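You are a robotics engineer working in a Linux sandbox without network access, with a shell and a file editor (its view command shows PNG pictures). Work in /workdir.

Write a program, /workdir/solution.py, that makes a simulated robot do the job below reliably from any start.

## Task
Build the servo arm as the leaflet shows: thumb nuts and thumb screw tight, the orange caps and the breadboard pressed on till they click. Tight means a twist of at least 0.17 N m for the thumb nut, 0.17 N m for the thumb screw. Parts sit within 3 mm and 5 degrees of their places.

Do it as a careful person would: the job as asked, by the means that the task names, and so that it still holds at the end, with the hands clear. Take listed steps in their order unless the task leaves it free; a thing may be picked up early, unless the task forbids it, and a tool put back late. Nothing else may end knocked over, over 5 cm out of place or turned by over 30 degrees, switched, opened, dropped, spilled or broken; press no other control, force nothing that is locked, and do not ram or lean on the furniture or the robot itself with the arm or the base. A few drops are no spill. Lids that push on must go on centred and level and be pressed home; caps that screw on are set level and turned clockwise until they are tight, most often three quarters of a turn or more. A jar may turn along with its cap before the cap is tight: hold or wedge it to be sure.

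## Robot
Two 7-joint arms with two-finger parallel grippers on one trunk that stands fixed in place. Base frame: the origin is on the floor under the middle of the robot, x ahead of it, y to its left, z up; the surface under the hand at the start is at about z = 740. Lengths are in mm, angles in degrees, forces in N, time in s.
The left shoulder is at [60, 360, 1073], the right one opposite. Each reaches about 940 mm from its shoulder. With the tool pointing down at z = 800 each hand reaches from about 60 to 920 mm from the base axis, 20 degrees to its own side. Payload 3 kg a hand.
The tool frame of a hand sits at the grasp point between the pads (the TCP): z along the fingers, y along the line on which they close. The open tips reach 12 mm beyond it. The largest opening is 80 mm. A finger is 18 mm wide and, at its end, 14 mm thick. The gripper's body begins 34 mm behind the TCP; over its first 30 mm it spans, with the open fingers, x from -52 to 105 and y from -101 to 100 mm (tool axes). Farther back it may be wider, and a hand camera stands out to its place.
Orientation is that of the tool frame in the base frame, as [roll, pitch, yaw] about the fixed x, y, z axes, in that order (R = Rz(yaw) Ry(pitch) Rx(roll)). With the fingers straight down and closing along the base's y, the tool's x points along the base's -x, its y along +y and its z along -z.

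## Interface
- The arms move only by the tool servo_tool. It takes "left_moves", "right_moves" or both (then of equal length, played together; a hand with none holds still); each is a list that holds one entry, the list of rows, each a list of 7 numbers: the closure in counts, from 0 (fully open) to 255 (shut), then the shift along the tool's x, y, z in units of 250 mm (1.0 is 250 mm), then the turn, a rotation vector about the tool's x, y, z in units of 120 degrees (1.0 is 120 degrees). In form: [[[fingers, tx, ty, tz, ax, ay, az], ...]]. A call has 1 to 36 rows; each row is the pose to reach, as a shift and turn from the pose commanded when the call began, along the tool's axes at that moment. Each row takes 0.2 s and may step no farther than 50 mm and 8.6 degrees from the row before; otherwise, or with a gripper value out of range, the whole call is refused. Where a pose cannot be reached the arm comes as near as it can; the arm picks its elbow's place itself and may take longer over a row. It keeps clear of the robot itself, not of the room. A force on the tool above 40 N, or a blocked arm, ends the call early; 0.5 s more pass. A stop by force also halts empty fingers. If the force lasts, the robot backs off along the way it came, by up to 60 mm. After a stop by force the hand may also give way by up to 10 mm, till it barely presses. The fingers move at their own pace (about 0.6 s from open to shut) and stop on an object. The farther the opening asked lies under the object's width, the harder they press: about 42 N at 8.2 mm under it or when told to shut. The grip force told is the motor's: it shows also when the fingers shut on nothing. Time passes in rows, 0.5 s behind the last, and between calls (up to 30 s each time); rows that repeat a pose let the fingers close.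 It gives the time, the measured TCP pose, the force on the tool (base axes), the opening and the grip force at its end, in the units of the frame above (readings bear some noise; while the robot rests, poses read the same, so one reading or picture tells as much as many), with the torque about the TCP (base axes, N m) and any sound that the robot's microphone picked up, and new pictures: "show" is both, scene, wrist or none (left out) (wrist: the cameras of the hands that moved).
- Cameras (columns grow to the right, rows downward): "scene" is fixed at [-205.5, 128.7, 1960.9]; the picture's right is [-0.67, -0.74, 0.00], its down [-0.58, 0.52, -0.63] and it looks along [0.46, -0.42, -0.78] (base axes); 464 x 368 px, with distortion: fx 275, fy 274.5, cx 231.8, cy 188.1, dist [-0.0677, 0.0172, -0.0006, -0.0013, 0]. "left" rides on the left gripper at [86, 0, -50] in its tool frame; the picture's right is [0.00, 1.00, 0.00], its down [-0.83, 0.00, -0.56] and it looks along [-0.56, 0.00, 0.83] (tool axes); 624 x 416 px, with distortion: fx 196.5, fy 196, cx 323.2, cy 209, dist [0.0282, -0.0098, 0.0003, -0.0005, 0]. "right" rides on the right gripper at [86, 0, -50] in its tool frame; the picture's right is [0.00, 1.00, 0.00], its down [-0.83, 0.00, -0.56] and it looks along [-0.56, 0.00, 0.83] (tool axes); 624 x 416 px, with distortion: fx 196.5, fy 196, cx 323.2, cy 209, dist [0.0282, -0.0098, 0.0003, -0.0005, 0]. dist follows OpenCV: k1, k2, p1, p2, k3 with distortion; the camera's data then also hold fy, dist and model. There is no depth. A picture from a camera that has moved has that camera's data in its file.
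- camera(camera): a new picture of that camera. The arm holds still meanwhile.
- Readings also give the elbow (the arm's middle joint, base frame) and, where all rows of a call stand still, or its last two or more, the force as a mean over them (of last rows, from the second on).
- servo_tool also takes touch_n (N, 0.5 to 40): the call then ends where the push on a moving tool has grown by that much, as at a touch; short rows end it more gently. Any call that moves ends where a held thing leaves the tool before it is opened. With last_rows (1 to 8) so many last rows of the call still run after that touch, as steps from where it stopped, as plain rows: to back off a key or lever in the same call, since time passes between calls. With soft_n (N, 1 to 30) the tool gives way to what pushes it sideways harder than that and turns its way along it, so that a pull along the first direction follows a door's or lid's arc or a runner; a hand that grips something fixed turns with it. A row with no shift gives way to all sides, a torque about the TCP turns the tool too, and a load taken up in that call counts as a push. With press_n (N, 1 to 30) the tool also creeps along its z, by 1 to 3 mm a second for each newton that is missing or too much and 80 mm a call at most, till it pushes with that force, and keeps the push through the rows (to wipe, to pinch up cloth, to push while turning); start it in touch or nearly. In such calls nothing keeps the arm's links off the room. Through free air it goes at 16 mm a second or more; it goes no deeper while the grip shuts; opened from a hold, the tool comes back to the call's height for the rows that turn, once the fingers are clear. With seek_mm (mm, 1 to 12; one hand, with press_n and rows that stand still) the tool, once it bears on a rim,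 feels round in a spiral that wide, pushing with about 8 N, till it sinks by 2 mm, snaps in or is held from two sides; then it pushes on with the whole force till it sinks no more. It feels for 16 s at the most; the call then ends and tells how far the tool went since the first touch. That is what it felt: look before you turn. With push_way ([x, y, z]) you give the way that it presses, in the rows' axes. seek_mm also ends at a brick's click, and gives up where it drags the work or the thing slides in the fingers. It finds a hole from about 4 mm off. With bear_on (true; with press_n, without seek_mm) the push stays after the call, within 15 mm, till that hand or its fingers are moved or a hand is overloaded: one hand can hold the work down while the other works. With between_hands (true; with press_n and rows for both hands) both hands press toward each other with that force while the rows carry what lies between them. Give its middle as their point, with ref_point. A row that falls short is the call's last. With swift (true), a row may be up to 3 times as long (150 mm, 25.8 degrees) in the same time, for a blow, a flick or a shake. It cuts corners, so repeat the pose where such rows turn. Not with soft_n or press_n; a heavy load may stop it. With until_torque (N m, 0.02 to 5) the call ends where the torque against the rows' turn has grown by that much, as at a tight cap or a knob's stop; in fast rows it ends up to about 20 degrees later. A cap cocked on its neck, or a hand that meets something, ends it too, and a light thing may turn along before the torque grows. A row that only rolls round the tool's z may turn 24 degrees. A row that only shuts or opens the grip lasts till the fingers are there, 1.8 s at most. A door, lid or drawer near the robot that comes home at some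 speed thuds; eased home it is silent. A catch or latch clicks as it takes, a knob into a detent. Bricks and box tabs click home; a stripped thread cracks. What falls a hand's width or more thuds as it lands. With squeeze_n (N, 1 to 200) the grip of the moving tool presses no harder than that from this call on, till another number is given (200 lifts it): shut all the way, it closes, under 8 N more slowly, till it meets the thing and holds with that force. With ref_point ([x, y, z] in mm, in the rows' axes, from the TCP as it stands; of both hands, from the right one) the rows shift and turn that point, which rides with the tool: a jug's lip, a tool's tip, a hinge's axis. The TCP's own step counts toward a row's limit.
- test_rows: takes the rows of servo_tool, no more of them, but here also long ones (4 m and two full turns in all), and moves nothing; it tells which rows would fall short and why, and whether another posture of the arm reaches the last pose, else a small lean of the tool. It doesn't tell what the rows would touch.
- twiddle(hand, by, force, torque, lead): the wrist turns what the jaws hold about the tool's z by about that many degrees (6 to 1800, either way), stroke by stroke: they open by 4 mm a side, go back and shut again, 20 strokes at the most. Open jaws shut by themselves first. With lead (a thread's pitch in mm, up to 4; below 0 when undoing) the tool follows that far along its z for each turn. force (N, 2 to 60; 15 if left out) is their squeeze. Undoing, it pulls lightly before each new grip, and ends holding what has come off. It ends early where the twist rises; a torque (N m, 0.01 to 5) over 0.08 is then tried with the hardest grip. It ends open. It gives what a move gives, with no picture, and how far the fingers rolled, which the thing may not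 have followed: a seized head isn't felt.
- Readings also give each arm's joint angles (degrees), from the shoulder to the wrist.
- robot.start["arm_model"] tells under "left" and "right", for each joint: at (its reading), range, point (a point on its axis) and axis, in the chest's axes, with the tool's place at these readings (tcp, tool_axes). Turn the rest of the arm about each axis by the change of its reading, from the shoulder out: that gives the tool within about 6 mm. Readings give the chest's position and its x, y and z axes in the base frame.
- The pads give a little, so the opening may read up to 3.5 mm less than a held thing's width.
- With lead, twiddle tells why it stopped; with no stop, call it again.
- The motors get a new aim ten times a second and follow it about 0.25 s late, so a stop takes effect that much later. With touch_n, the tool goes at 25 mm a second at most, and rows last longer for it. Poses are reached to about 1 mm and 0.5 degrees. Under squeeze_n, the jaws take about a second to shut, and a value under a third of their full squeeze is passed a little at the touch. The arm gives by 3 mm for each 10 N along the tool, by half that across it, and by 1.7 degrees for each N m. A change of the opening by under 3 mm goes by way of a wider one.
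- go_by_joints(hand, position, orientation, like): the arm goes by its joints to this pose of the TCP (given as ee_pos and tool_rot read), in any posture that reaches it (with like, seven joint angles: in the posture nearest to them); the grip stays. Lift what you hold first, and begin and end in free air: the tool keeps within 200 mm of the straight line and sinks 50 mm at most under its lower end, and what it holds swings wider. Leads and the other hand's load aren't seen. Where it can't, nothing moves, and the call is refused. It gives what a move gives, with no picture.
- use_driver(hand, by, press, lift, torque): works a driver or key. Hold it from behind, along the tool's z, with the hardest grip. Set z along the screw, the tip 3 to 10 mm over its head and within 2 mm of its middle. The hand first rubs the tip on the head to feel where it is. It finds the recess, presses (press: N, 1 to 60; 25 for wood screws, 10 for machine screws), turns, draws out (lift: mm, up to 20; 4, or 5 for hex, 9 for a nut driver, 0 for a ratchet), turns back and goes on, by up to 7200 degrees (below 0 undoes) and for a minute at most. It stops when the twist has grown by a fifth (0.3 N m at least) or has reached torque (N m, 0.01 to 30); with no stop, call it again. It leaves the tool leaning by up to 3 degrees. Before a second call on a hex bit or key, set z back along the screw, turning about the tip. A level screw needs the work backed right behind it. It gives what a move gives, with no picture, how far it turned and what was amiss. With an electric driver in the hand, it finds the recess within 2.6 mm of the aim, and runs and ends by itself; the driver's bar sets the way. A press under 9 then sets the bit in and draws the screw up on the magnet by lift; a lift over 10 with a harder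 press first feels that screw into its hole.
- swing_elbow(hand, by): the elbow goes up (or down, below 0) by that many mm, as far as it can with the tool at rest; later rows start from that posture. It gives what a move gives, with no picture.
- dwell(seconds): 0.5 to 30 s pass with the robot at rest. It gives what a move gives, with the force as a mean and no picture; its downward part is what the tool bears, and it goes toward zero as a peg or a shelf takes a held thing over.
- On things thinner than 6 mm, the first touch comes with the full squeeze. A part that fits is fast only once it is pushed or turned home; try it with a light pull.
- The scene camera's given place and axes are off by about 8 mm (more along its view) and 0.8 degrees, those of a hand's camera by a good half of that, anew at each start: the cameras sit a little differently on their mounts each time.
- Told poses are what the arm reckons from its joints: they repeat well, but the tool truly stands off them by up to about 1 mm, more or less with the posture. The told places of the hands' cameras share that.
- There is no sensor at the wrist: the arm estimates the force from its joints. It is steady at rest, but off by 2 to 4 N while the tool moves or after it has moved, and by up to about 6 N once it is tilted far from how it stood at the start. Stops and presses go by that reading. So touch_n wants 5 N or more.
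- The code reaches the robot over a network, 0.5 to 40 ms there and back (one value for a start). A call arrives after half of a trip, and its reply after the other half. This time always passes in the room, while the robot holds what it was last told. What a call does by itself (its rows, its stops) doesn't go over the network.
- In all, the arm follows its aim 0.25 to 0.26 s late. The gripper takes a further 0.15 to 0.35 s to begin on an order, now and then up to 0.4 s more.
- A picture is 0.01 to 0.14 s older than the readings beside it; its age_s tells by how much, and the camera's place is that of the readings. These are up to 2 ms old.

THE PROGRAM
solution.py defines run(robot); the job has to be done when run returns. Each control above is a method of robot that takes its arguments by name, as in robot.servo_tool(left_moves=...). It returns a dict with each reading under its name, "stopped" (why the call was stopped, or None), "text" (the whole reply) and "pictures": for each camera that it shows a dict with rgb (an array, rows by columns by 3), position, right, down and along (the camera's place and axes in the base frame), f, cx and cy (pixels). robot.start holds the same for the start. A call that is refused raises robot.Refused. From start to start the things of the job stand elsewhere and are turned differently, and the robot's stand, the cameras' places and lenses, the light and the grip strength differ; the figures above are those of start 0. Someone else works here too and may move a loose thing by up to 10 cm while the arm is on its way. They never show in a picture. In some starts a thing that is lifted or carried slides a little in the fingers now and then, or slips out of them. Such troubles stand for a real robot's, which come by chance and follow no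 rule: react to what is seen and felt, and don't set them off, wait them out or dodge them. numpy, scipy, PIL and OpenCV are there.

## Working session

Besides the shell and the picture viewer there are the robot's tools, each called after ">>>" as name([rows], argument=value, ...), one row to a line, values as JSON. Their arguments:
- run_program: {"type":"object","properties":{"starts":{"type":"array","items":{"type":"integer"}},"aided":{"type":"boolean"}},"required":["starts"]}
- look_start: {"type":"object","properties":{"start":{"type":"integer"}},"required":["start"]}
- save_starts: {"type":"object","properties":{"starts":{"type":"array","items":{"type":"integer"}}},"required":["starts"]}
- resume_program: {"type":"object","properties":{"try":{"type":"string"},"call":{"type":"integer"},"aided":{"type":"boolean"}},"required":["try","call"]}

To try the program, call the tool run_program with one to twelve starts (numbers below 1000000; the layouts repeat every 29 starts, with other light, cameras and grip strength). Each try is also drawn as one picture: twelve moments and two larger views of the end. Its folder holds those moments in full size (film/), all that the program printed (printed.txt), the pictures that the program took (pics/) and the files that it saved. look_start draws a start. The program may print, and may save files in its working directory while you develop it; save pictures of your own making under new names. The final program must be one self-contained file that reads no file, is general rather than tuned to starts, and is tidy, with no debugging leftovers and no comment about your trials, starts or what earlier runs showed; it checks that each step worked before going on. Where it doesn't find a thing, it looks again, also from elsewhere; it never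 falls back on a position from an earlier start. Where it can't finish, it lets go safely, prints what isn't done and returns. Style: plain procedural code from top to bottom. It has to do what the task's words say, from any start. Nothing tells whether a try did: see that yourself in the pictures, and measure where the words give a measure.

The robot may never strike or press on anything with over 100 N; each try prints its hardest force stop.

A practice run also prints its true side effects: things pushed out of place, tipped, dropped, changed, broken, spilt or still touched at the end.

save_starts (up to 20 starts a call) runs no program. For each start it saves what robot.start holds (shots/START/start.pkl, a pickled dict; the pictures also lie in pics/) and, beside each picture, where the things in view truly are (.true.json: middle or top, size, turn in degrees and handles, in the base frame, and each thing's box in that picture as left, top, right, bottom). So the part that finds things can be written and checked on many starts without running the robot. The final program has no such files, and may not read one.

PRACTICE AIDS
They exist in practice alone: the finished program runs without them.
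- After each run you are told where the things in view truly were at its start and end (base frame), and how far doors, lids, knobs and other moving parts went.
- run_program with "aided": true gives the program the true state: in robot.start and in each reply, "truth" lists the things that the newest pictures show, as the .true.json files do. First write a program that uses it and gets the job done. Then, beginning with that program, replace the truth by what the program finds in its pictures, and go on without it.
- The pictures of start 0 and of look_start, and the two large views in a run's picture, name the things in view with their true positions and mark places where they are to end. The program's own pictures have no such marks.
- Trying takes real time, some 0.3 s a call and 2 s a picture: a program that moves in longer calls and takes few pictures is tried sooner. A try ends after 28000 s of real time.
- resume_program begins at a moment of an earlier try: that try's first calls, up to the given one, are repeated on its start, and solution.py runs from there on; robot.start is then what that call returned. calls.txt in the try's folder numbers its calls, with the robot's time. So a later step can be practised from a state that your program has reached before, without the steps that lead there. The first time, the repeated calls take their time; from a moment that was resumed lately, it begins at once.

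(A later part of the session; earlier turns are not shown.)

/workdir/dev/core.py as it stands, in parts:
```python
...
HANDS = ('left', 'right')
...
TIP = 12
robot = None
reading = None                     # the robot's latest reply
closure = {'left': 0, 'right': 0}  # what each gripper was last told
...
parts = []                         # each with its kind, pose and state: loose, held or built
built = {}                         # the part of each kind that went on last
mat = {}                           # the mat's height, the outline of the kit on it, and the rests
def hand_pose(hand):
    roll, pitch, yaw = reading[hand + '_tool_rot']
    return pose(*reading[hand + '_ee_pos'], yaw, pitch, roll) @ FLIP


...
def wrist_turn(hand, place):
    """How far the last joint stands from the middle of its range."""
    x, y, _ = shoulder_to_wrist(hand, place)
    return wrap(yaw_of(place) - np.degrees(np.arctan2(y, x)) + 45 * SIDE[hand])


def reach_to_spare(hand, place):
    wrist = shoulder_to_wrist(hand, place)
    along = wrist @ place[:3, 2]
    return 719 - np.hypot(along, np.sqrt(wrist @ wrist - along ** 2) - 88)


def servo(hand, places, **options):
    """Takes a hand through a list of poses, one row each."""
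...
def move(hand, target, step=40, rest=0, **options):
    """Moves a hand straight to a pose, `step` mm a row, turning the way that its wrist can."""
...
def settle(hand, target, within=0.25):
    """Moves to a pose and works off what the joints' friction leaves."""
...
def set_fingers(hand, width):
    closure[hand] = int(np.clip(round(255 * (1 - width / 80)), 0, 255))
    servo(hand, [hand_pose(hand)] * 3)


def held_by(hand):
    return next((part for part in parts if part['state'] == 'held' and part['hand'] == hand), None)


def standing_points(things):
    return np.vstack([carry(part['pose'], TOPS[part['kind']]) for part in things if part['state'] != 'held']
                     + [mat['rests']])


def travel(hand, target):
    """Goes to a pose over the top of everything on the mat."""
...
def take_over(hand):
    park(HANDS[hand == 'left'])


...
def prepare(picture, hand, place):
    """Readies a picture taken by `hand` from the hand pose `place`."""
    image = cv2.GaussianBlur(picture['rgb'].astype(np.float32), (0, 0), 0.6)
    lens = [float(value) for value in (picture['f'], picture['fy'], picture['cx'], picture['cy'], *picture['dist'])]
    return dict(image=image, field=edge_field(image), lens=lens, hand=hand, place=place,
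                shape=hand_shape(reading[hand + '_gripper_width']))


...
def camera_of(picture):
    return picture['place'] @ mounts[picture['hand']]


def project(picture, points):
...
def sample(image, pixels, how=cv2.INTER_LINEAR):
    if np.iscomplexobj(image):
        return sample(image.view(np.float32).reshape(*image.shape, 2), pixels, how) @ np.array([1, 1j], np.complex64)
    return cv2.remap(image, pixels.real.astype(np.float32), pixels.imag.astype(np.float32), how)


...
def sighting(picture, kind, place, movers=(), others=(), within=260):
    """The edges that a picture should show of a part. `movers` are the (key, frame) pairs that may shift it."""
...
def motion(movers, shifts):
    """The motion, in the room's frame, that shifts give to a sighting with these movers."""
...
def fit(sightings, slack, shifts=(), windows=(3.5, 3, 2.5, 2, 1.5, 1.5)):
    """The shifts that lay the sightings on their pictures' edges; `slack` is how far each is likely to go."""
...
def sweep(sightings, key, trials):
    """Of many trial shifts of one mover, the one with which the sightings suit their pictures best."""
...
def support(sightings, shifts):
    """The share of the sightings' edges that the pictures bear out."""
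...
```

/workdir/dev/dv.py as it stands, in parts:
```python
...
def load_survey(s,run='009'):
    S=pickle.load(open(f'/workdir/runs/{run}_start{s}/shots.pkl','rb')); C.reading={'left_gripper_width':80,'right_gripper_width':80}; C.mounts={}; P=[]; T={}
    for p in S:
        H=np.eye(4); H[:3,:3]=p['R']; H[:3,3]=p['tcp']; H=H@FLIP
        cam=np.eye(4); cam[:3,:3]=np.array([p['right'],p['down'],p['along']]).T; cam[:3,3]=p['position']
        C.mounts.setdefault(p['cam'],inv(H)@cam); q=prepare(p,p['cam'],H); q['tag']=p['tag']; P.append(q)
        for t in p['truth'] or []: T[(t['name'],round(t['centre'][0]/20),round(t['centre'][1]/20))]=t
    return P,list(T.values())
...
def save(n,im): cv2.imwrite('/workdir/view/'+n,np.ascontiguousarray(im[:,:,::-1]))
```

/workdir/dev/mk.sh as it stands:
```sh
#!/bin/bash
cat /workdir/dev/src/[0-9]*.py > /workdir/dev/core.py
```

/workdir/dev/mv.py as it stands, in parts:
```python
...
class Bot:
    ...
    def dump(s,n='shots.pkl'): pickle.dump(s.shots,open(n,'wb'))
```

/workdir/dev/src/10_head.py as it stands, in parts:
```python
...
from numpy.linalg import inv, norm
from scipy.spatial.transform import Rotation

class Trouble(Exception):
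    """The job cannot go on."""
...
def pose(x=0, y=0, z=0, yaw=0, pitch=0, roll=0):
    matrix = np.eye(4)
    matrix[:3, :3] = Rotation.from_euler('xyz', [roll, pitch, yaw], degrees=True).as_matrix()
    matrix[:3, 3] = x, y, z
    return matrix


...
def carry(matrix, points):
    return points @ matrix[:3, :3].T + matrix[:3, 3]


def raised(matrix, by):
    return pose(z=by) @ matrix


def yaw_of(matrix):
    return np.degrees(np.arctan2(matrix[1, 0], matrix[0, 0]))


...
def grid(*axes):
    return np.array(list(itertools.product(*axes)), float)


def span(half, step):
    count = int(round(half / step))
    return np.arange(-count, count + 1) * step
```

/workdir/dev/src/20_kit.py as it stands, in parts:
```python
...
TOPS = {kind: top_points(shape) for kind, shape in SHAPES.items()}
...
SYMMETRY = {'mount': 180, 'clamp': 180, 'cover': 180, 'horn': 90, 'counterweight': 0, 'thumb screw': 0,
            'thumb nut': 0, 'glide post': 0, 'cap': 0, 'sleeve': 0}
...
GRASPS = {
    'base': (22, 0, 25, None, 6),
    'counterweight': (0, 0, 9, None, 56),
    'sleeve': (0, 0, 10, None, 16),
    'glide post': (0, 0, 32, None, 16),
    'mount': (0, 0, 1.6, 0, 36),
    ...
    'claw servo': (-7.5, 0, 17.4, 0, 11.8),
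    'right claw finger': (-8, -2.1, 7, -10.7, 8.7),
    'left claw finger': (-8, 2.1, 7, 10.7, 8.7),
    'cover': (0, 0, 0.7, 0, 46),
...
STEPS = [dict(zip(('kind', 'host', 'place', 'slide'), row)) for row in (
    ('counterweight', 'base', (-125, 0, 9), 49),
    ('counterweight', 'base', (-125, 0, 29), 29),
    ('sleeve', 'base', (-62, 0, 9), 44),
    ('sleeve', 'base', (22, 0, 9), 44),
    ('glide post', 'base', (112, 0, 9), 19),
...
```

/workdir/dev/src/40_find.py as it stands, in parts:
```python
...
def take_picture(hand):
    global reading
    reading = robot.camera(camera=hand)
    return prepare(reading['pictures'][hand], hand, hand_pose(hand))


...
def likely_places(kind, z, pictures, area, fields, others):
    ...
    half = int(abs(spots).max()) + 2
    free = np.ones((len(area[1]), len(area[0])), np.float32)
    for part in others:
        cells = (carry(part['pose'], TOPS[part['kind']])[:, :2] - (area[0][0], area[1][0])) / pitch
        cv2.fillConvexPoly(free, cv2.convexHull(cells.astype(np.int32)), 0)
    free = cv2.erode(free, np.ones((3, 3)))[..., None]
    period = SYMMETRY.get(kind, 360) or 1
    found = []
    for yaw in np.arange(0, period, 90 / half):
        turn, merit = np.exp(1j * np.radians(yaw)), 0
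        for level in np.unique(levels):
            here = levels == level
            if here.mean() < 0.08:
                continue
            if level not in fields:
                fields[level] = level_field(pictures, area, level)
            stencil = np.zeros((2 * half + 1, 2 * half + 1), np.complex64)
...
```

```bash
cd /workdir/dev/src; sed -i 's|np.arange(0, period, 90 / half)|np.arange(0, period, 120 / half)|' 40_find.py; cat > 50_look.py <<'E'

# ------------------------------------------------------------------ measuring from close by

def slack_of(part):
    """How far a part is likely to be from where it is thought to be."""
    turn = 1 if SYMMETRY.get(part['kind'], 360) else 0
    if part['state'] == 'held':
        return np.array([1, 0.3, 0.3, 0.2, 0.6, 0.5 * turn])
    if part['state'] == 'built' and part['kind'] != 'base':
        return np.array([0.3, 0.3, 0.1, 0, 0, 0.5 * turn])
    return np.array([1.5, 1.5, 0, 0, 0, turn])


def wide_trials(part):
    """Shifts to try on a part that may have been moved or have slid."""
    if part['state'] == 'held':
        return grid(span(8, 1), [0], span(8, 1), [0], span(20, 4), [0])
    turns = span(3, 0.5) if part['kind'] in ('base', 'boom') else span(9, 3) if SYMMETRY.get(part['kind'], 360) else [0]
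    return grid(span(9, 1.5), span(9, 1.5), [0], [0], [0], turns)


def movers_of(part, place):
    """A part moves by itself, and with what it is built on."""
    if part['state'] == 'held':
        return [(id(part), place)]
    return (movers_of(part['host'], place) if 'host' in part else [('mat', np.eye(4))]) + [(id(part), part['pose'])]


def look(hand, *subjects):
    """Takes a picture and measures anew the parts that it shows. The subjects may be some way off.

    Each part gets a 'seen' value: the share of its edges that the picture bears out, or None if it is out of sight.
    """
    picture = take_picture(hand)
    place = picture['place']
    if held_by(hand):
        held_by(hand)['pose'] = place @ held_by(hand)['grip']
    views = [sighting(picture, part['kind'], part['pose'], movers_of(part, place),
                      [other for other in parts if other is not part], 230) for part in parts]
    slack = {id(part): slack_of(part) for part in parts} | {'mat': (0, 0, 0.5, 0, 0, 0)}
    shifts = fit(views, slack)
    for part in subjects:
        key = id(part)
        own = [seen for seen in views if key in dict(seen['movers'])]
        trials = wide_trials(part)
        wide = slack | {key: np.maximum(slack[key], abs(trials).max(0) / 2)}
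        other = fit(views, wide, {key: sweep(own, key, trials)})
        if support(own, other) > support(own, shifts) + 0.06:
            shifts, slack = other, wide
    for part, seen in zip(parts, views):
        part['seen'] = support([seen], shifts) if len(seen['points']) > 25 else None
        if part['kind'] != 'base' and (part['seen'] or 0) < 0.4:
            shifts[id(part)] = np.zeros(6)
    for part, seen in zip(parts, views):
        part['pose'] = motion(seen['movers'], shifts) @ part['pose']
        if part['state'] == 'held':
            part['grip'] = inv(place) @ part['pose']
    mat['height'] += shifts['mat'][2]
    return picture

E
cat > 60_plan.py <<'E'

# ------------------------------------------------------------------ choosing grasps

def clearance(place, opening, points):
    """The room between points and a hand that comes down to a pose with its fingers this far apart."""
    x, y, z = carry(inv(place), points).T
    thickness = np.clip(18 + 0.36 * z, 14, 27)
    finger = np.maximum.reduce([abs(x) - 9.5, opening / 2 - abs(y), abs(y) - opening / 2 - thickness, 4 * (-TIP - z)])
    body = np.maximum.reduce([x - 52, -105 - x, abs(y) - 101, 34 - z])
    return min(finger.min(), body.min())


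def strain(hand, place, opening, points):
    """How awkward a pose is for a hand: nothing if it is easy, infinite if it is no good."""
    spare, turn = reach_to_spare(hand, place), abs(wrist_turn(hand, place))
    far_side = carry(place, grid((-105, 52), (-101, 101), [34]))[:, 0].max() - mat['kit'][..., 0].max()
    if spare < 2 or turn > 156 or far_side > 85:
        return np.inf
    room = clearance(place, opening, points)
    if room < 1:
        return np.inf
    return max(0, 20 - spare) ** 2 / 40 + max(0, 7 - room) ** 2 / 3 + (turn / 110) ** 2


def grips(part):
    """The ways to hold a part, as its pose in the hand and a cost for the hand's lean."""
    x, y, tip, turn, _ = GRASPS[part['kind']]
    turns = np.arange(0, 360, 15) - yaw_of(part['pose']) if turn is None else (turn, turn + 180)
    leans = (0,) if part['kind'] in SCREWED + PRESSED else (0, -5, 5, -10, 10)
    for turn, lean in itertools.product(turns, leans):
        yield inv(pose(x, y, tip + TIP + 0.15 * abs(lean), turn, lean)), abs(lean) / 3


def opening_for(part):
    return GRASPS[part['kind']][4] + 8


def best_carry(part, goal, hands=HANDS, points=None):
    """The easiest way for one hand to take a part to a goal, as (cost, hand, grip, goal), or None."""
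    if points is None:
        points = standing_points([other for other in parts if other is not part])
    period = SYMMETRY.get(part['kind'], 360)
    spins = np.arange(0, 360, period) if period else np.arange(0, 360, 15) + yaw_of(part['pose']) - yaw_of(goal)
    goals = [goal @ pose(yaw=spin) for spin in spins]
    known = {}

    def cost_at(hand, place):
        key = hand, (np.round(place, 2) + 0).tobytes()
        if key not in known:
            known[key] = strain(hand, place, opening_for(part), points)
        return known[key]

    best = None
    for hand, (grip, cost) in itertools.product(hands, grips(part)):
        taking = part['pose'] @ inv(grip)
        cost += cost_at(hand, taking)
        for end in goals if cost < (best[0] if best else np.inf) else ():
            giving = end @ inv(grip)
            total = cost + cost_at(hand, giving) + abs(wrist_turn(hand, giving) - wrist_turn(hand, taking)) / 150
            if total < (best[0] if best else np.inf):
                best = total, hand, grip, end
    return best


def seat(step, host):
    """Where the leaflet wants a step's part. The boom goes along the base, whatever play its horn has."""
    place = host['pose']
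    if step['kind'] == 'boom':
        place = pose(*place[:3, 3], yaw_of(built['base']['pose']))
    return place @ pose(*step['place'])


def outlook(steps):
    """The parts of these steps as they will stand, each on the one before."""
    hosts, coming = dict(built), []
    for step in steps:
        hosts[step['kind']] = dict(kind=step['kind'], pose=seat(step, hosts[step['host']]), state='built')
        coming.append(hosts[step['kind']])
    return coming


def free_spots(part, points):
    """Places on the mat with room round them for a part, the nearest first."""
    x, y, width, height = cv2.boundingRect(mat['kit'])
    spots = [spot for spot in grid(np.arange(x, x + width, 15), np.arange(y, y + height, 15))
             if cv2.pointPolygonTest(mat['kit'], tuple(spot), True) > 12]
    nearby = KDTree(points[:, :2])
    for spot in sorted(spots, key=lambda spot: norm(spot - part['pose'][:2, 3])):
        place = pose(*spot, mat['height'], yaw_of(built['base']['pose']))
        if nearby.query(carry(place, TOPS[part['kind']])[:, :2])[0].min() > 22:
            yield place


def best_stopover(part, goal, coming=()):
    """The easiest way to a free spot from which a part gets to its goal even once the coming parts are on."""
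    others = [other for other in parts if other is not part]
    later = standing_points(others + list(coming))
    best = None
    for place in free_spots(part, later):
        onward = best_carry(dict(part, pose=place), goal, points=later)
        first = onward and best_carry(part, place)
        if first and (not best or first[0] + onward[0] < best[0]):
            best = first[0] + onward[0], *first[1:]
            if best[0] < 8:
                break
    return best

E
cat > 70_work.py <<'E'

# ------------------------------------------------------------------ taking and giving

def shut(hand):
    closure[hand] = 255
    servo(hand, [hand_pose(hand)] * 4)


def holds(hand, part):
    return -5 < reading[hand + '_gripper_width'] - GRASPS[part['kind']][4] < 2


def pick(part, hand, grip):
    """Looks at a part from just above it and takes hold of it."""
    take_over(hand)
    closure[hand] = 0
    travel(hand, raised(part['pose'] @ inv(grip), 50))
    look(hand, part)
    if (part['seen'] or 0) < 0.45:
        return False
    target = part['pose'] @ inv(grip)
    closure[hand] = int(255 * (1 - opening_for(part) / 80))
    move(hand, raised(target, 28), step=8, rest=2)
    if move(hand, raised(target, 3), step=5, touch_n=10):
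        settle(hand, target, 0.4)
        shut(hand)
        if holds(hand, part):
            held = inv(hand_pose(hand)) @ part['pose']
            held[1, 3] = grip[1, 3]
            part.update(state='held', hand=hand, grip=held)
            return True
    set_fingers(hand, opening_for(part))
    move(hand, raised(hand_pose(hand), 50), step=15)
    return False


def let_go(part, state, host=None):
    """Opens the hand that holds a part and lifts it clear."""
    hand = part['hand']
    part.update(state=state, pose=hand_pose(hand) @ part['grip'])
    if host:
        part['host'] = host
    set_fingers(hand, opening_for(part))
    move(hand, raised(hand_pose(hand), 40), step=8)


def level(place):
    return pose(*place[:3, 3], yaw_of(place))


def set_down(part, goal):
    hand = part['hand']
    travel(hand, raised(goal @ inv(part['grip']), 10))
    move(hand, raised(goal @ inv(part['grip']), -0.5), step=2, rest=1, touch_n=8)
    let_go(part, 'loose')
    part['pose'] = goal
    look(hand, part)


def bring_base_near():
    """Slides the bare base toward the robot, as far as there is room, so that both hands reach its middle."""
    base = built['base']
    for _ in range(3):
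        others = standing_points([part for part in parts if part is not base])
        x, y, z = carry(inv(base['pose']), others).T
        room = (-y - 52)[(abs(x) < 170) & (y < 0)].min(initial=99)
        by = min(base['pose'][0, 3] - 766, room - 3, 30)
        if by < 2.5:
            return
        goal = base['pose'] @ pose(y=-by)
        choice = best_carry(base, goal)
        if not choice:
            return
        _, hand, grip, _ = choice
        if pick(base, hand, grip):
            settle(hand, goal @ inv(base['grip']), 0.5)
            let_go(base, 'built')
            base['pose'] = goal
            look(hand, base)


def insert(part, step, spin):
    """Lines a held part up over its place and slides it on; where it bears on a rim, it tries again beside."""
    hand, host, slide = part['hand'], built[step['host']], step['slide']

    def aim(height, aside=(0, 0)):
        return raised(seat(step, host) @ pose(*aside, 0, spin) @ inv(part['grip']), height)

    travel(hand, aim(slide + 30))
    look(hand, built['base'], part)
    for aside in SEARCH:
        move(hand, aim(slide + 8), step=6, rest=1)
        look(hand, built['base'], part)
        settle(hand, aim(slide + 2.5, aside))
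        move(hand, aim(slide - 3, aside), step=1.2, rest=2)
        if hand_pose(hand)[2, 3] - aim(slide - 3)[2, 3] < 1.5:
            move(hand, aim(-1, aside), step=3, rest=2, touch_n=10)
            if hand_pose(hand)[2, 3] - aim(0)[2, 3] < 1.5:
                return True
    return False


def carry_out(step):
    host = built[step['host']]
    for _ in range(6):
        options = [(best_carry(part, seat(step, host)), part) for part in parts
                   if part['kind'] == step['kind'] and part['state'] == 'loose']
        choice, part = min(options, key=lambda option: option[0][0] if option[0] else np.inf)
        if not choice:
            _, hand, grip, goal = best_stopover(part, seat(step, host))
            if pick(part, hand, grip):
                set_down(part, goal)
            continue
        _, hand, grip, goal = choice
        spin = yaw_of(goal) - yaw_of(seat(step, host))
        if pick(part, hand, grip):
            if not insert(part, step, spin):
                raise Trouble('cannot seat the ' + part['kind'])
            let_go(part, 'built', host)
            part['pose'] = seat(step, host)
            built[part['kind']] = part
            look(hand, built['base'])
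            return
    raise Trouble('cannot get the ' + step['kind'])

E
cat >> 20_kit.py <<'E'
SCREWED = ('thumb nut', 'thumb screw')
PRESSED = ('cap', 'breadboard')
# Where to try a part, in turn, round the place that the pictures give.
SEARCH = [(0, 0), (0, 0)] + [(radius * np.cos(angle), radius * np.sin(angle))
                             for radius, count in ((0.9, 4), (1.7, 8)) for angle in np.arange(count) * 2 * np.pi / count]

E
sed -i 's/^from scipy.spatial.transform import Rotation/from scipy.spatial import KDTree\nfrom scipy.spatial.transform import Rotation/' 10_head.py
cd /workdir; dev/mk.sh; cat > dev/plantest.py <<'E'
import sys,time; sys.path.insert(0,'/workdir/dev')
from dv import *
def show(tag,part,ch):
    if not ch: print(tag,part['kind'],'NONE'); return
    c,h,g,goal=ch; pts=standing_points([o for o in C.parts if o is not part]); o=[]
    for pl in (part['pose']@inv(g),goal@inv(g)): o.append(f"({pl[0,3]:.0f},{pl[1,3]:.0f}) yaw {yaw_of(pl):.0f} spare {reach_to_spare(h,pl):.0f} room {clearance(pl,opening_for(part),pts):.1f}")
    print(f"{tag} {part['kind']:18s}{c:5.1f} {h:5s} lean {np.degrees(np.arcsin(-inv(g)[2,0])):.0f}",' -> '.join(o),f'{time.time()-t0:.1f}s')
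for s in map(int,sys.argv[1:]):
    p,b,m,mo=pickle.load(open(f'/tmp/sv{s}.pkl','rb')); C.parts[:]=p; C.built.clear(); C.built.update(b); C.mat.update(m); base=b['base']
    x,y,z=carry(inv(base['pose']),standing_points([q for q in p if q is not base])).T
    room=(-y-52)[(abs(x)<170)&(y<0)].min(); by=min(base['pose'][0,3]-766,room-3,30); t0=time.time()
    goal=base['pose']@pose(y=-by); show(f'room {room:.1f}',base,best_carry(base,goal)); base['pose']=goal
    for k,step in enumerate(STEPS):
        if step['kind']=='boom':
            for n in range(k+1,len(STEPS)):
                com=outlook(STEPS[k:n+1])
                for part in [q for q in p if q['kind']==STEPS[n]['kind'] and q['state']=='loose']:
                    t0=time.time(); ch=best_carry(part,com[-1]['pose'],points=standing_points([o for o in p if o is not part]+com[:-1]))
                    if not ch or ch[0]>12:
                        print('   hard',part['kind'],ch and ch[0]); ch=best_stopover(part,com[-1]['pose'],com[:-1]); show('   aside',part,ch)
                        if ch: part['pose']=ch[3]
        for tr in range(2):
            t0=time.time(); g=seat(step,C.built[step['host']])
            ch,part=min(((best_carry(q,g),q) for q in p if q['kind']==step['kind'] and q['state']=='loose'),key=lambda o:o[0][0] if o[0] else np.inf)
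            if ch: break
            ch=best_stopover(part,g); show('   relay',part,ch)
            if ch: part['pose']=ch[3]
        show(k,part,ch); part.update(pose=g,state='built'); C.built[part['kind']]=part
E
python dev/plantest.py 17 3
```

```text
room 24.2 base                1.7 right lean -5 (791,-54) yaw 60 spare 23 room 22.5 -> (770,-54) yaw 60 spare 42 room 22.4 0.0s
0 counterweight       1.8 left  lean 5 (766,194) yaw -60 spare 63 room 7.1 -> (772,93) yaw -60 spare 28 room 6.5 0.0s
1 counterweight       5.3 left  lean 10 (852,197) yaw -180 spare 23 room 15.6 -> (772,93) yaw -105 spare 39 room 21.6 0.0s
2 sleeve              0.2 left  lean -0 (624,192) yaw -60 spare 209 room 12.0 -> (771,30) yaw -75 spare 18 room 7.0 0.1s
3 sleeve              6.0 left  lean -10 (693,244) yaw -15 spare 186 room 14.8 -> (770,-54) yaw -15 spare 11 room 9.0 0.0s
   relay glide post          3.5 left  lean -0 (770,260) yaw -60 spare 86 room 34.0 -> (652,197) yaw -60 spare 188 room 13.9 4.0s
4 glide post          3.5 right lean -10 (652,197) yaw 75 spare 18 room 8.7 -> (769,-144) yaw 45 spare 91 room 37.8 0.1s
   relay mount              17.5 left  lean 5 (693,54) yaw -91 spare 90 room 1.3 -> (817,212) yaw -91 spare 25 room 10.3 0.1s
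5 mount               4.9 left  lean -10 (817,212) yaw -91 spare 33 room 18.1 -> (771,-12) yaw -91 spare 16 room 5.4 0.0s
6 pan servo           7.7 left  lean -10 (693,169) yaw -99 spare 144 room 27.2 -> (771,-12) yaw -91 spare 16 room 3.6 0.0s
   relay clamp NONE
   relay clamp NONE
7 clamp NONE
8 thumb nut           0.0 left  lean -0 (621,85) yaw -75 spare 173 room 14.3 -> (771,30) yaw -75 spare 21 room 13.2 0.0s
9 thumb nut           0.0 right lean -0 (625,141) yaw 90 spare 44 room 18.3 -> (770,-54) yaw 75 spare 31 room 13.2 0.0s
10 horn                0.3 right lean -0 (620,-188) yaw 90 spare 211 room 17.0 -> (771,-22) yaw 69 spare 18 room 8.6 0.0s
   hard claw servo None
   aside claw servo          6.8 right lean -10 (685,-183) yaw 99 spare 153 room 6.5 -> (637,-186) yaw 89 spare 205 room 18.5 0.0s
   hard left claw finger None
   aside left claw finger NONE
11 boom                0.1 right lean -0 (621,-34) yaw 89 spare 149 room 8.0 -> (770,-75) yaw 89 spare 41 room 13.8 0.0s
12 thumb screw         0.0 right lean -0 (619,-250) yaw 60 spare 231 room 8.4 -> (771,-22) yaw 75 spare 19 room 6.8 0.0s
13 claw servo          3.1 right lean -0 (637,-186) yaw 89 spare 197 room 8.6 -> (764,-114) yaw 89 spare 61 room 4.0 0.0s
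14 right claw finger   0.1 right lean -0 (763,-268) yaw 78 spare 90 room 24.2 -> (754,-170) yaw 79 spare 87 room 14.1 0.0s
   relay left claw finger NONE
   relay left claw finger NONE
15 left claw finger NONE
16 cover               5.5 right lean 5 (693,-309) yaw 89 spare 162 room 11.0 -> (769,-144) yaw 89 spare 60 room 3.7 0.0s
17 cap                 0.5 right lean -0 (687,-249) yaw 30 spare 161 room 13.2 -> (757,-144) yaw 30 spare 77 room 6.0 0.0s
18 cap                 0.7 right lean -0 (618,-305) yaw 15 spare 236 room 14.1 -> (781,-144) yaw 15 spare 54 room 6.0 0.0s
19 breadboard          0.1 left  lean -0 (630,256) yaw -83 spare 218 room 81.9 -> (772,93) yaw -91 spare 45 room 16.5 0.0s
room 24.2 base                2.5 right lean -5 (794,-32) yaw 30 spare 15 room 43.1 -> (773,-32) yaw 30 spare 34 room 31.4 0.0s
0 counterweight       1.8 left  lean 5 (767,216) yaw -60 spare 67 room 7.1 -> (773,115) yaw -60 spare 34 room 6.5 0.0s
1 counterweight       5.3 left  lean 10 (853,219) yaw 180 spare 26 room 15.4 -> (773,115) yaw -105 spare 46 room 21.6 0.0s
2 sleeve              0.0 left  lean -0 (625,212) yaw -60 spare 214 room 12.0 -> (773,52) yaw -75 spare 25 room 7.0 0.0s
3 sleeve              3.9 left  lean -10 (693,265) yaw -15 spare 189 room 14.5 -> (773,-32) yaw -15 spare 19 room 9.0 0.0s
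   relay glide post          5.6 left  lean -0 (770,282) yaw -45 spare 88 room 34.0 -> (655,203) yaw -45 spare 186 room 7.6 4.1s
4 glide post          5.5 right lean -10 (655,203) yaw 15 spare 13 room 8.1 -> (772,-122) yaw 30 spare 85 room 28.7 0.1s
   relay mount              14.9 left  lean 5 (694,75) yaw -90 spare 97 room 1.3 -> (820,233) yaw -90 spare 26 room 12.5 0.1s
5 mount               2.3 left  lean -5 (820,233) yaw -90 spare 31 room 14.9 -> (773,10) yaw -90 spare 16 room 13.9 0.0s
6 pan servo           4.6 left  lean -0 (694,190) yaw -98 spare 145 room 15.2 -> (773,10) yaw -90 spare 10 room 4.8 0.0s
   relay clamp NONE
   relay clamp NONE
7 clamp NONE
8 thumb nut           0.0 left  lean -0 (622,105) yaw -75 spare 180 room 14.3 -> (773,52) yaw -75 spare 28 room 13.2 0.0s
9 thumb nut           0.0 right lean -0 (627,161) yaw 90 spare 30 room 18.5 -> (773,-32) yaw 75 spare 20 room 13.2 0.0s
10 horn                1.9 right lean -5 (623,-168) yaw 90 spare 207 room 11.3 -> (773,-0) yaw 69 spare 19 room 9.0 0.0s
   hard claw servo None
   aside claw servo          6.8 right lean -10 (689,-162) yaw 100 spare 144 room 6.6 -> (640,-165) yaw 90 spare 197 room 18.4 0.0s
   hard left claw finger None
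   aside left claw finger NONE
11 boom                0.1 right lean -0 (624,-13) yaw 90 spare 136 room 8.0 -> (773,-54) yaw 90 spare 30 room 13.8 0.0s
12 thumb screw         3.9 right lean -0 (623,-230) yaw 60 spare 222 room 8.4 -> (773,-0) yaw 75 spare 8 room 6.8 0.0s
13 claw servo          3.1 right lean -0 (640,-165) yaw 90 spare 188 room 9.3 -> (767,-92) yaw 90 spare 50 room 4.0 0.0s
14 right claw finger   0.1 right lean -0 (768,-247) yaw 79 spare 83 room 24.2 -> (757,-149) yaw 79 spare 78 room 14.1 0.0s
   relay left claw finger NONE
   relay left claw finger NONE
15 left claw finger NONE
16 cover               5.5 right lean -5 (698,-288) yaw 90 spare 159 room 11.0 -> (772,-122) yaw 90 spare 61 room 3.7 0.0s
17 cap                 0.5 right lean -0 (691,-228) yaw 30 spare 153 room 12.9 -> (760,-122) yaw 30 spare 67 room 6.0 0.0s
18 cap                 0.7 right lean -0 (623,-285) yaw 15 spare 229 room 14.1 -> (784,-122) yaw 15 spare 44 room 6.0 0.0s
19 breadboard          0.1 left  lean -0 (630,276) yaw -82 spare 221 room 81.8 -> (773,115) yaw -90 spare 51 room 16.5 0.0s
```

```bash
cd /workdir; cat > solution.py <<'E'
import sys
sys.path.insert(0,'/workdir/dev')
from dv import *
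def run(robot):
    C.robot=robot; C.reading=robot.start; out=[]
    move('right',pose(600,-160,900,90,-55))
    for pl in (pose(600,90,930,0),pose(600,60,930,-90),pose(600,60,960,-90,0,0)@pose(roll=0,pitch=0),pose(600,90,930,-45)):
        move('left',pl,rest=2); p=robot.camera(camera='right')['pictures']['right']; out.append((p,hand_pose('left'),hand_pose('right')))
    move('left',pose(600,20,1000,0,0,-60),rest=2); p=robot.camera(camera='right')['pictures']['right']; out.append((p,hand_pose('left'),hand_pose('right')))
    pickle.dump(out,open('hand.pkl','wb'))
E
```

```text
(no output)
```

>>> run_program(starts=[0], aided=true)

```text
start 0: the program ran to its end; ended at 15 s after 11 calls; force stops 0; side effects: none; picture: runs/010_start0/film.png
truly, at the start (base frame, mm): fibreboard arm base middle [790.0, -25.0, 778.0], turned -90.0 degrees; counterweight middle [762.0, 201.0, 759.0], turned -90.0 degrees; spacer sleeve middle [620.0, 197.0, 761.0], turned -90.0 degrees; counterweight middle [848.0, 205.0, 759.0], turned -90.0 degrees; spacer sleeve middle [688.0, 250.0, 761.0], turned -90.0 degrees; black servo mount middle [690.0, 60.0, 759.0], turned -90.0 degrees; pan servo middle [689.0, 175.0, 771.0], turned -98.0 degrees; silver servo clamp middle [690.0, -80.0, 761.0], turned -90.0 degrees; glide post middle [765.0, 267.0, 775.0], turned -90.0 degrees; servo horn middle [620.0, -183.0, 757.0], turned -70.0 degrees; arm boom middle [620.0, -44.0, 772.0], turned -90.0 degrees; claw servo middle [687.0, -185.0, 764.0], turned -80.0 degrees; left claw finger middle [828.0, -270.0, 756.0], turned -90.0 degrees; right claw finger middle [767.0, -270.0, 756.0], turned -90.0 degrees; claw cover middle [695.0, -303.0, 759.0], turned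 -90.0 degrees; thumb nut middle [618.0, 90.0, 756.0], turned -90.0 degrees
truly, at the end (base frame, mm): fibreboard arm base middle [790.0, -25.0, 778.0], turned -90.0 degrees; counterweight middle [762.0, 201.0, 759.0], turned -90.0 degrees; spacer sleeve middle [620.0, 197.0, 761.0], turned -90.0 degrees; counterweight middle [848.0, 205.0, 759.0], turned -90.0 degrees; spacer sleeve middle [688.0, 250.0, 761.0], turned -90.0 degrees; black servo mount middle [690.0, 60.0, 759.0], turned -90.0 degrees; pan servo middle [689.0, 175.0, 771.0], turned -98.0 degrees; silver servo clamp middle [690.0, -80.0, 761.0], turned -90.0 degrees; glide post middle [765.0, 267.0, 775.0], turned -90.0 degrees; servo horn middle [620.0, -183.0, 757.0], turned -70.0 degrees; arm boom middle [620.0, -44.0, 772.0], turned -90.0 degrees; claw servo middle [687.0, -185.0, 764.0], turned -80.0 degrees; left claw finger middle [828.0, -270.0, 756.0], turned -90.0 degrees; right claw finger middle [767.0, -270.0, 756.0], turned -90.0 degrees; claw cover middle [695.0, -303.0, 759.0], turned -90.0 degrees; thumb nut middle [618.0, 90.0, 756.0], turned -90.0 degrees
```

```bash
cd /workdir; cat > /tmp/a.py <<'E'
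import sys,glob; sys.path.insert(0,'/workdir/dev')
from dv import *
O=pickle.load(open(sorted(glob.glob('runs/*/hand.pkl'))[-1],'rb')); P,T=load_survey(0); C.mounts=pickle.load(open('/tmp/sv0.pkl','rb'))[3]
def view(k,o,eu,ev,w=300,h=220,s=2.6):
    p,L,R=O[k]; q=prepare(p,'right',R); u,v=np.meshgrid(np.arange(int(w*s))/s-w/2,h*.72-np.arange(int(h*s))/s)
    X=carry(L,np.array(o)+u[...,None]*eu+v[...,None]*ev); im=np.clip(sample(q['image'],project(q,X),cv2.INTER_CUBIC),0,255).astype(np.uint8).copy()
    for a in range(-140,141,20):
        for b in range(-60,150,20): cv2.circle(im,(int((a+w/2)*s),int((h*.72-b)*s)),2 if a or b else 4,(255,0,255) if a==0 or b==0 else (0,200,0),-1)
    print(k,carry(inv(L),camera_of(q)[:3,3])); return im
X,Y,Z=np.eye(3)
save('m.png',np.vstack([np.hstack([view(0,(0,0,0),X,Z),view(1,(25,0,0),Y,Z)]),np.hstack([view(3,(0,0,0),(X+Y)/2**.5,Z),view(4,(0,0,40),X,Y)])]))
E
python /tmp/a.py
```

```text
0 [  -2.96 -340.95  -66.05]
1 [311.56  -3.29 -64.82]
3 [ 238.74 -243.74  -65.77]
4 [  -3.42  -19.19 -302.72]
```

View /workdir/view/m.png

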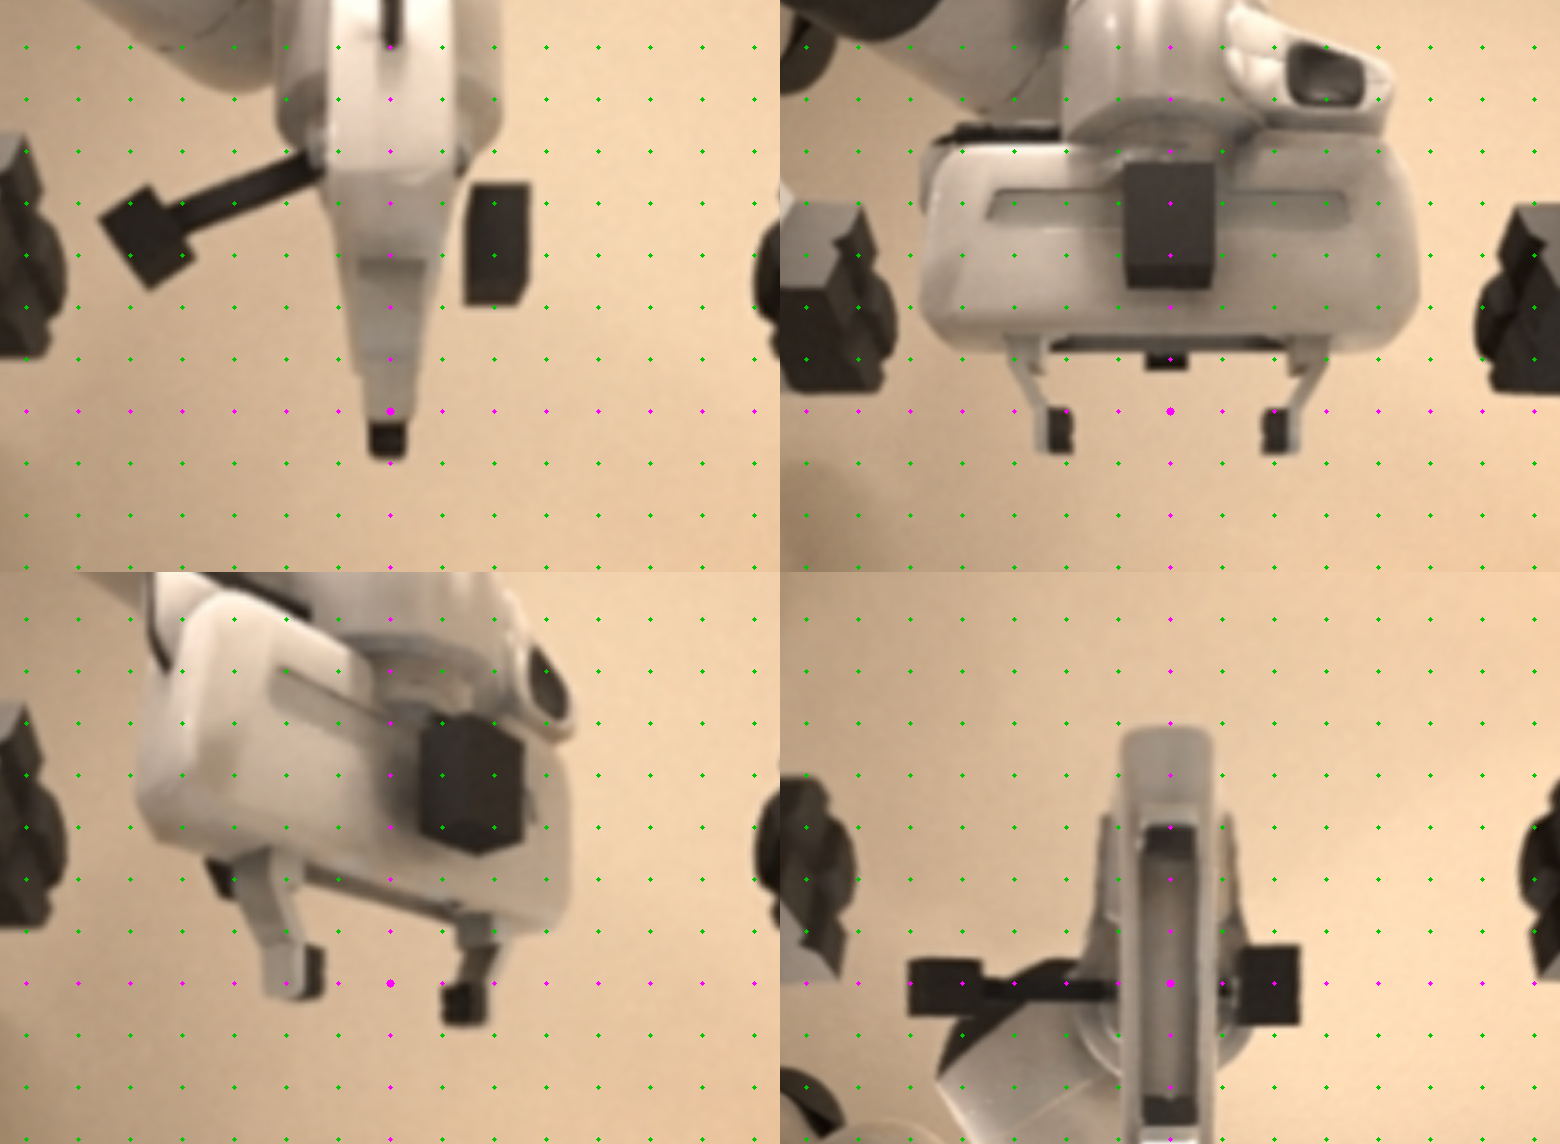

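```bash
cd /workdir/dev/src; python - <<'E'
s=open('60_plan.py').read()
s=s.replace("""    thickness = np.clip(18 + 0.36 * z, 14, 27)
""","""    thickness = np.clip(14 + 0.75 * (z - 3), 14, 27)
""")
s=s.replace("""    body = np.maximum.reduce([x - 52, -105 - x, abs(y) - 101, 34 - z])
    return min(finger.min(), body.min())
""","""    body = np.maximum.reduce([abs(x) - 32, abs(y) - 103, 34 - z])
    camera = np.maximum.reduce([x - 56, -118 - x, abs(y) - 22, 37 - z])
    return min(finger.min(), body.min(), camera.min())
""")
s=s.replace("""    far_side = carry(place, grid((-105, 52), (-101, 101), [34]))[:, 0].max() - mat['kit'][..., 0].max()
    if spare < 2 or turn > 156 or far_side > 85:""","""    far_side = carry(place, np.array([(-118, 0, 40), (0, 110, 40), (0, -110, 40)]))[:, 0].max()
    if spare < 2 or turn > 156 or far_side > mat['kit'][..., 0].max() + 75:""")
s=s.replace("""    return GRASPS[part['kind']][4] + 8
""","""    return GRASPS[part['kind']][4] + (5.5 if 'finger' in part['kind'] else 8)
""")
open('60_plan.py','w').write(s)
s=open('20_kit.py').read()
s=s.replace("(-8, -2.1, 7, -10.7, 8.7)","(-5.5, -2.6, 7, -10.7, 8.7)").replace("(-8, 2.1, 7, 10.7, 8.7)","(-5.5, 2.6, 7, 10.7, 8.7)")
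open('20_kit.py','w').write(s)
E
cd /workdir; dev/mk.sh; python dev/plantest.py 17 24
```

```text
room 24.2 base                1.7 right lean -5 (791,-54) yaw 60 spare 23 room 41.5 -> (770,-54) yaw 60 spare 42 room 29.4 0.0s
0 counterweight       0.5 left  lean -0 (766,194) yaw -60 spare 74 room 6.5 -> (772,93) yaw -60 spare 41 room 6.0 0.0s
1 counterweight       3.6 left  lean -10 (852,197) yaw -15 spare 23 room 9.6 -> (772,93) yaw -30 spare 75 room 18.1 0.0s
2 sleeve              0.2 left  lean -0 (624,192) yaw -60 spare 209 room 15.0 -> (771,30) yaw -75 spare 18 room 9.0 0.1s
3 sleeve              5.4 left  lean -10 (693,244) yaw -15 spare 186 room 16.7 -> (770,-54) yaw -30 spare 12 room 6.5 0.1s
   relay glide post          3.5 left  lean -0 (770,260) yaw -60 spare 86 room 34.0 -> (652,197) yaw -60 spare 188 room 13.9 4.4s
4 glide post          3.5 right lean -10 (652,197) yaw 75 spare 18 room 9.1 -> (769,-144) yaw 45 spare 91 room 38.0 0.1s
5 mount               8.1 right lean -0 (693,54) yaw 89 spare 44 room 2.6 -> (771,-12) yaw 89 spare 12 room 21.6 0.0s
6 pan servo           7.7 left  lean -10 (693,169) yaw -99 spare 144 room 28.1 -> (771,-12) yaw -91 spare 16 room 3.6 0.0s
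7 clamp               5.5 right lean -5 (691,-86) yaw 89 spare 118 room 3.8 -> (771,-12) yaw 89 spare 20 room 6.1 0.0s
8 thumb nut           0.0 left  lean -0 (621,85) yaw -75 spare 173 room 15.0 -> (771,30) yaw -75 spare 21 room 13.2 0.0s
9 thumb nut           0.0 right lean -0 (625,141) yaw 90 spare 44 room 16.3 -> (770,-54) yaw 75 spare 31 room 13.2 0.0s
10 horn                0.3 right lean -0 (620,-188) yaw 90 spare 211 room 17.8 -> (771,-22) yaw 69 spare 18 room 8.6 0.0s
   hard claw servo None
   aside claw servo          6.9 right lean -10 (685,-183) yaw 99 spare 153 room 6.5 -> (637,-186) yaw 89 spare 205 room 20.8 0.0s
11 boom                0.1 right lean -0 (621,-34) yaw 89 spare 149 room 8.0 -> (770,-75) yaw 89 spare 41 room 13.8 0.0s
12 thumb screw         0.0 right lean -0 (619,-250) yaw 60 spare 231 room 8.4 -> (771,-22) yaw 75 spare 19 room 6.8 0.0s
13 claw servo          3.2 right lean -0 (637,-186) yaw 89 spare 197 room 6.6 -> (764,-114) yaw 89 spare 61 room 4.0 0.0s
14 right claw finger   0.1 right lean -0 (763,-271) yaw 78 spare 91 room 25.5 -> (753,-173) yaw 79 spare 89 room 16.7 0.0s
15 left claw finger    6.2 right lean -0 (831,-272) yaw 100 spare 24 room 26.5 -> (785,-173) yaw 100 spare 58 room 2.8 0.0s
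16 cover               5.5 right lean 5 (693,-309) yaw 89 spare 162 room 11.0 -> (769,-144) yaw 89 spare 60 room 3.7 0.0s
17 cap                 0.5 right lean -0 (687,-249) yaw 30 spare 161 room 13.2 -> (757,-144) yaw 30 spare 77 room 6.0 0.0s
18 cap                 0.7 right lean -0 (618,-305) yaw 15 spare 236 room 18.2 -> (781,-144) yaw 15 spare 54 room 6.0 0.0s
19 breadboard          0.1 left  lean -0 (630,256) yaw -83 spare 218 room 77.9 -> (772,93) yaw -91 spare 45 room 16.5 0.0s
room 24.2 base                3.3 right lean -10 (795,-24) yaw 60 spare 20 room 36.0 -> (774,-25) yaw 60 spare 40 room 29.9 0.0s
0 counterweight       0.8 left  lean -0 (764,223) yaw -60 spare 83 room 5.9 -> (772,122) yaw -60 spare 51 room 6.0 0.0s
1 counterweight       2.2 left  lean -5 (850,228) yaw -15 spare 17 room 7.0 -> (772,122) yaw -30 spare 69 room 19.9 0.0s
2 sleeve              0.0 left  lean -0 (622,217) yaw -60 spare 218 room 16.0 -> (773,59) yaw -75 spare 28 room 9.0 0.1s
3 sleeve              3.5 left  lean -10 (689,271) yaw -30 spare 192 room 15.8 -> (774,-25) yaw -45 spare 21 room 9.2 0.1s
   relay glide post          5.3 left  lean -0 (766,289) yaw -45 spare 94 room 34.0 -> (641,224) yaw -60 spare 205 room 14.4 4.6s
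4 glide post          5.2 right lean -10 (641,224) yaw 45 spare 12 room 11.3 -> (776,-115) yaw 30 spare 79 room 42.7 0.1s
5 mount               8.2 left  lean -0 (694,81) yaw -89 spare 107 room 2.6 -> (774,17) yaw -89 spare 12 room 24.8 0.0s
6 pan servo           3.4 left  lean -0 (691,196) yaw -97 spare 150 room 24.2 -> (774,17) yaw -89 spare 12 room 4.8 0.0s
7 clamp               6.9 left  lean -0 (696,-59) yaw -89 spare 39 room 3.0 -> (774,17) yaw -89 spare 12 room 8.0 0.0s
8 thumb nut           0.0 left  lean -0 (621,110) yaw -75 spare 183 room 15.4 -> (773,59) yaw -75 spare 31 room 13.2 0.0s
9 thumb nut           0.5 right lean -0 (624,166) yaw 90 spare 28 room 17.5 -> (774,-25) yaw 75 spare 16 room 13.2 0.0s
10 horn                2.0 left  lean -5 (628,-163) yaw -60 spare 43 room 8.1 -> (774,7) yaw -80 spare 19 room 10.8 0.0s
   hard claw servo None
   aside claw servo          6.8 right lean -10 (693,-156) yaw 101 spare 138 room 6.5 -> (641,-159) yaw 91 spare 194 room 21.3 0.0s
11 boom                0.1 right lean -0 (625,-9) yaw 91 spare 133 room 8.1 -> (775,-46) yaw 91 spare 25 room 13.8 0.0s
12 thumb screw         7.0 right lean -0 (629,-225) yaw 60 spare 216 room 8.4 -> (774,7) yaw 75 spare 3 room 6.8 0.0s
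13 claw servo          3.1 right lean -0 (641,-159) yaw 91 spare 185 room 10.6 -> (769,-85) yaw 91 spare 45 room 4.0 0.0s
14 right claw finger   0.1 right lean -0 (773,-242) yaw 80 spare 77 room 25.5 -> (760,-144) yaw 80 spare 74 room 16.7 0.0s
15 left claw finger    8.5 right lean -0 (841,-240) yaw 102 spare 10 room 26.6 -> (792,-143) yaw 102 spare 43 room 2.8 0.0s
16 cover               5.5 right lean -5 (705,-282) yaw 91 spare 151 room 11.0 -> (776,-115) yaw 91 spare 55 room 3.7 0.0s
17 cap                 0.5 right lean -0 (696,-222) yaw 30 spare 147 room 12.1 -> (764,-115) yaw 30 spare 62 room 6.0 0.0s
18 cap                 0.7 right lean -0 (629,-280) yaw 15 spare 222 room 18.5 -> (788,-114) yaw 15 spare 39 room 6.0 0.0s
19 breadboard          0.1 left  lean -0 (626,281) yaw -81 spare 226 room 77.3 -> (772,122) yaw -89 spare 54 room 16.5 0.0s
```

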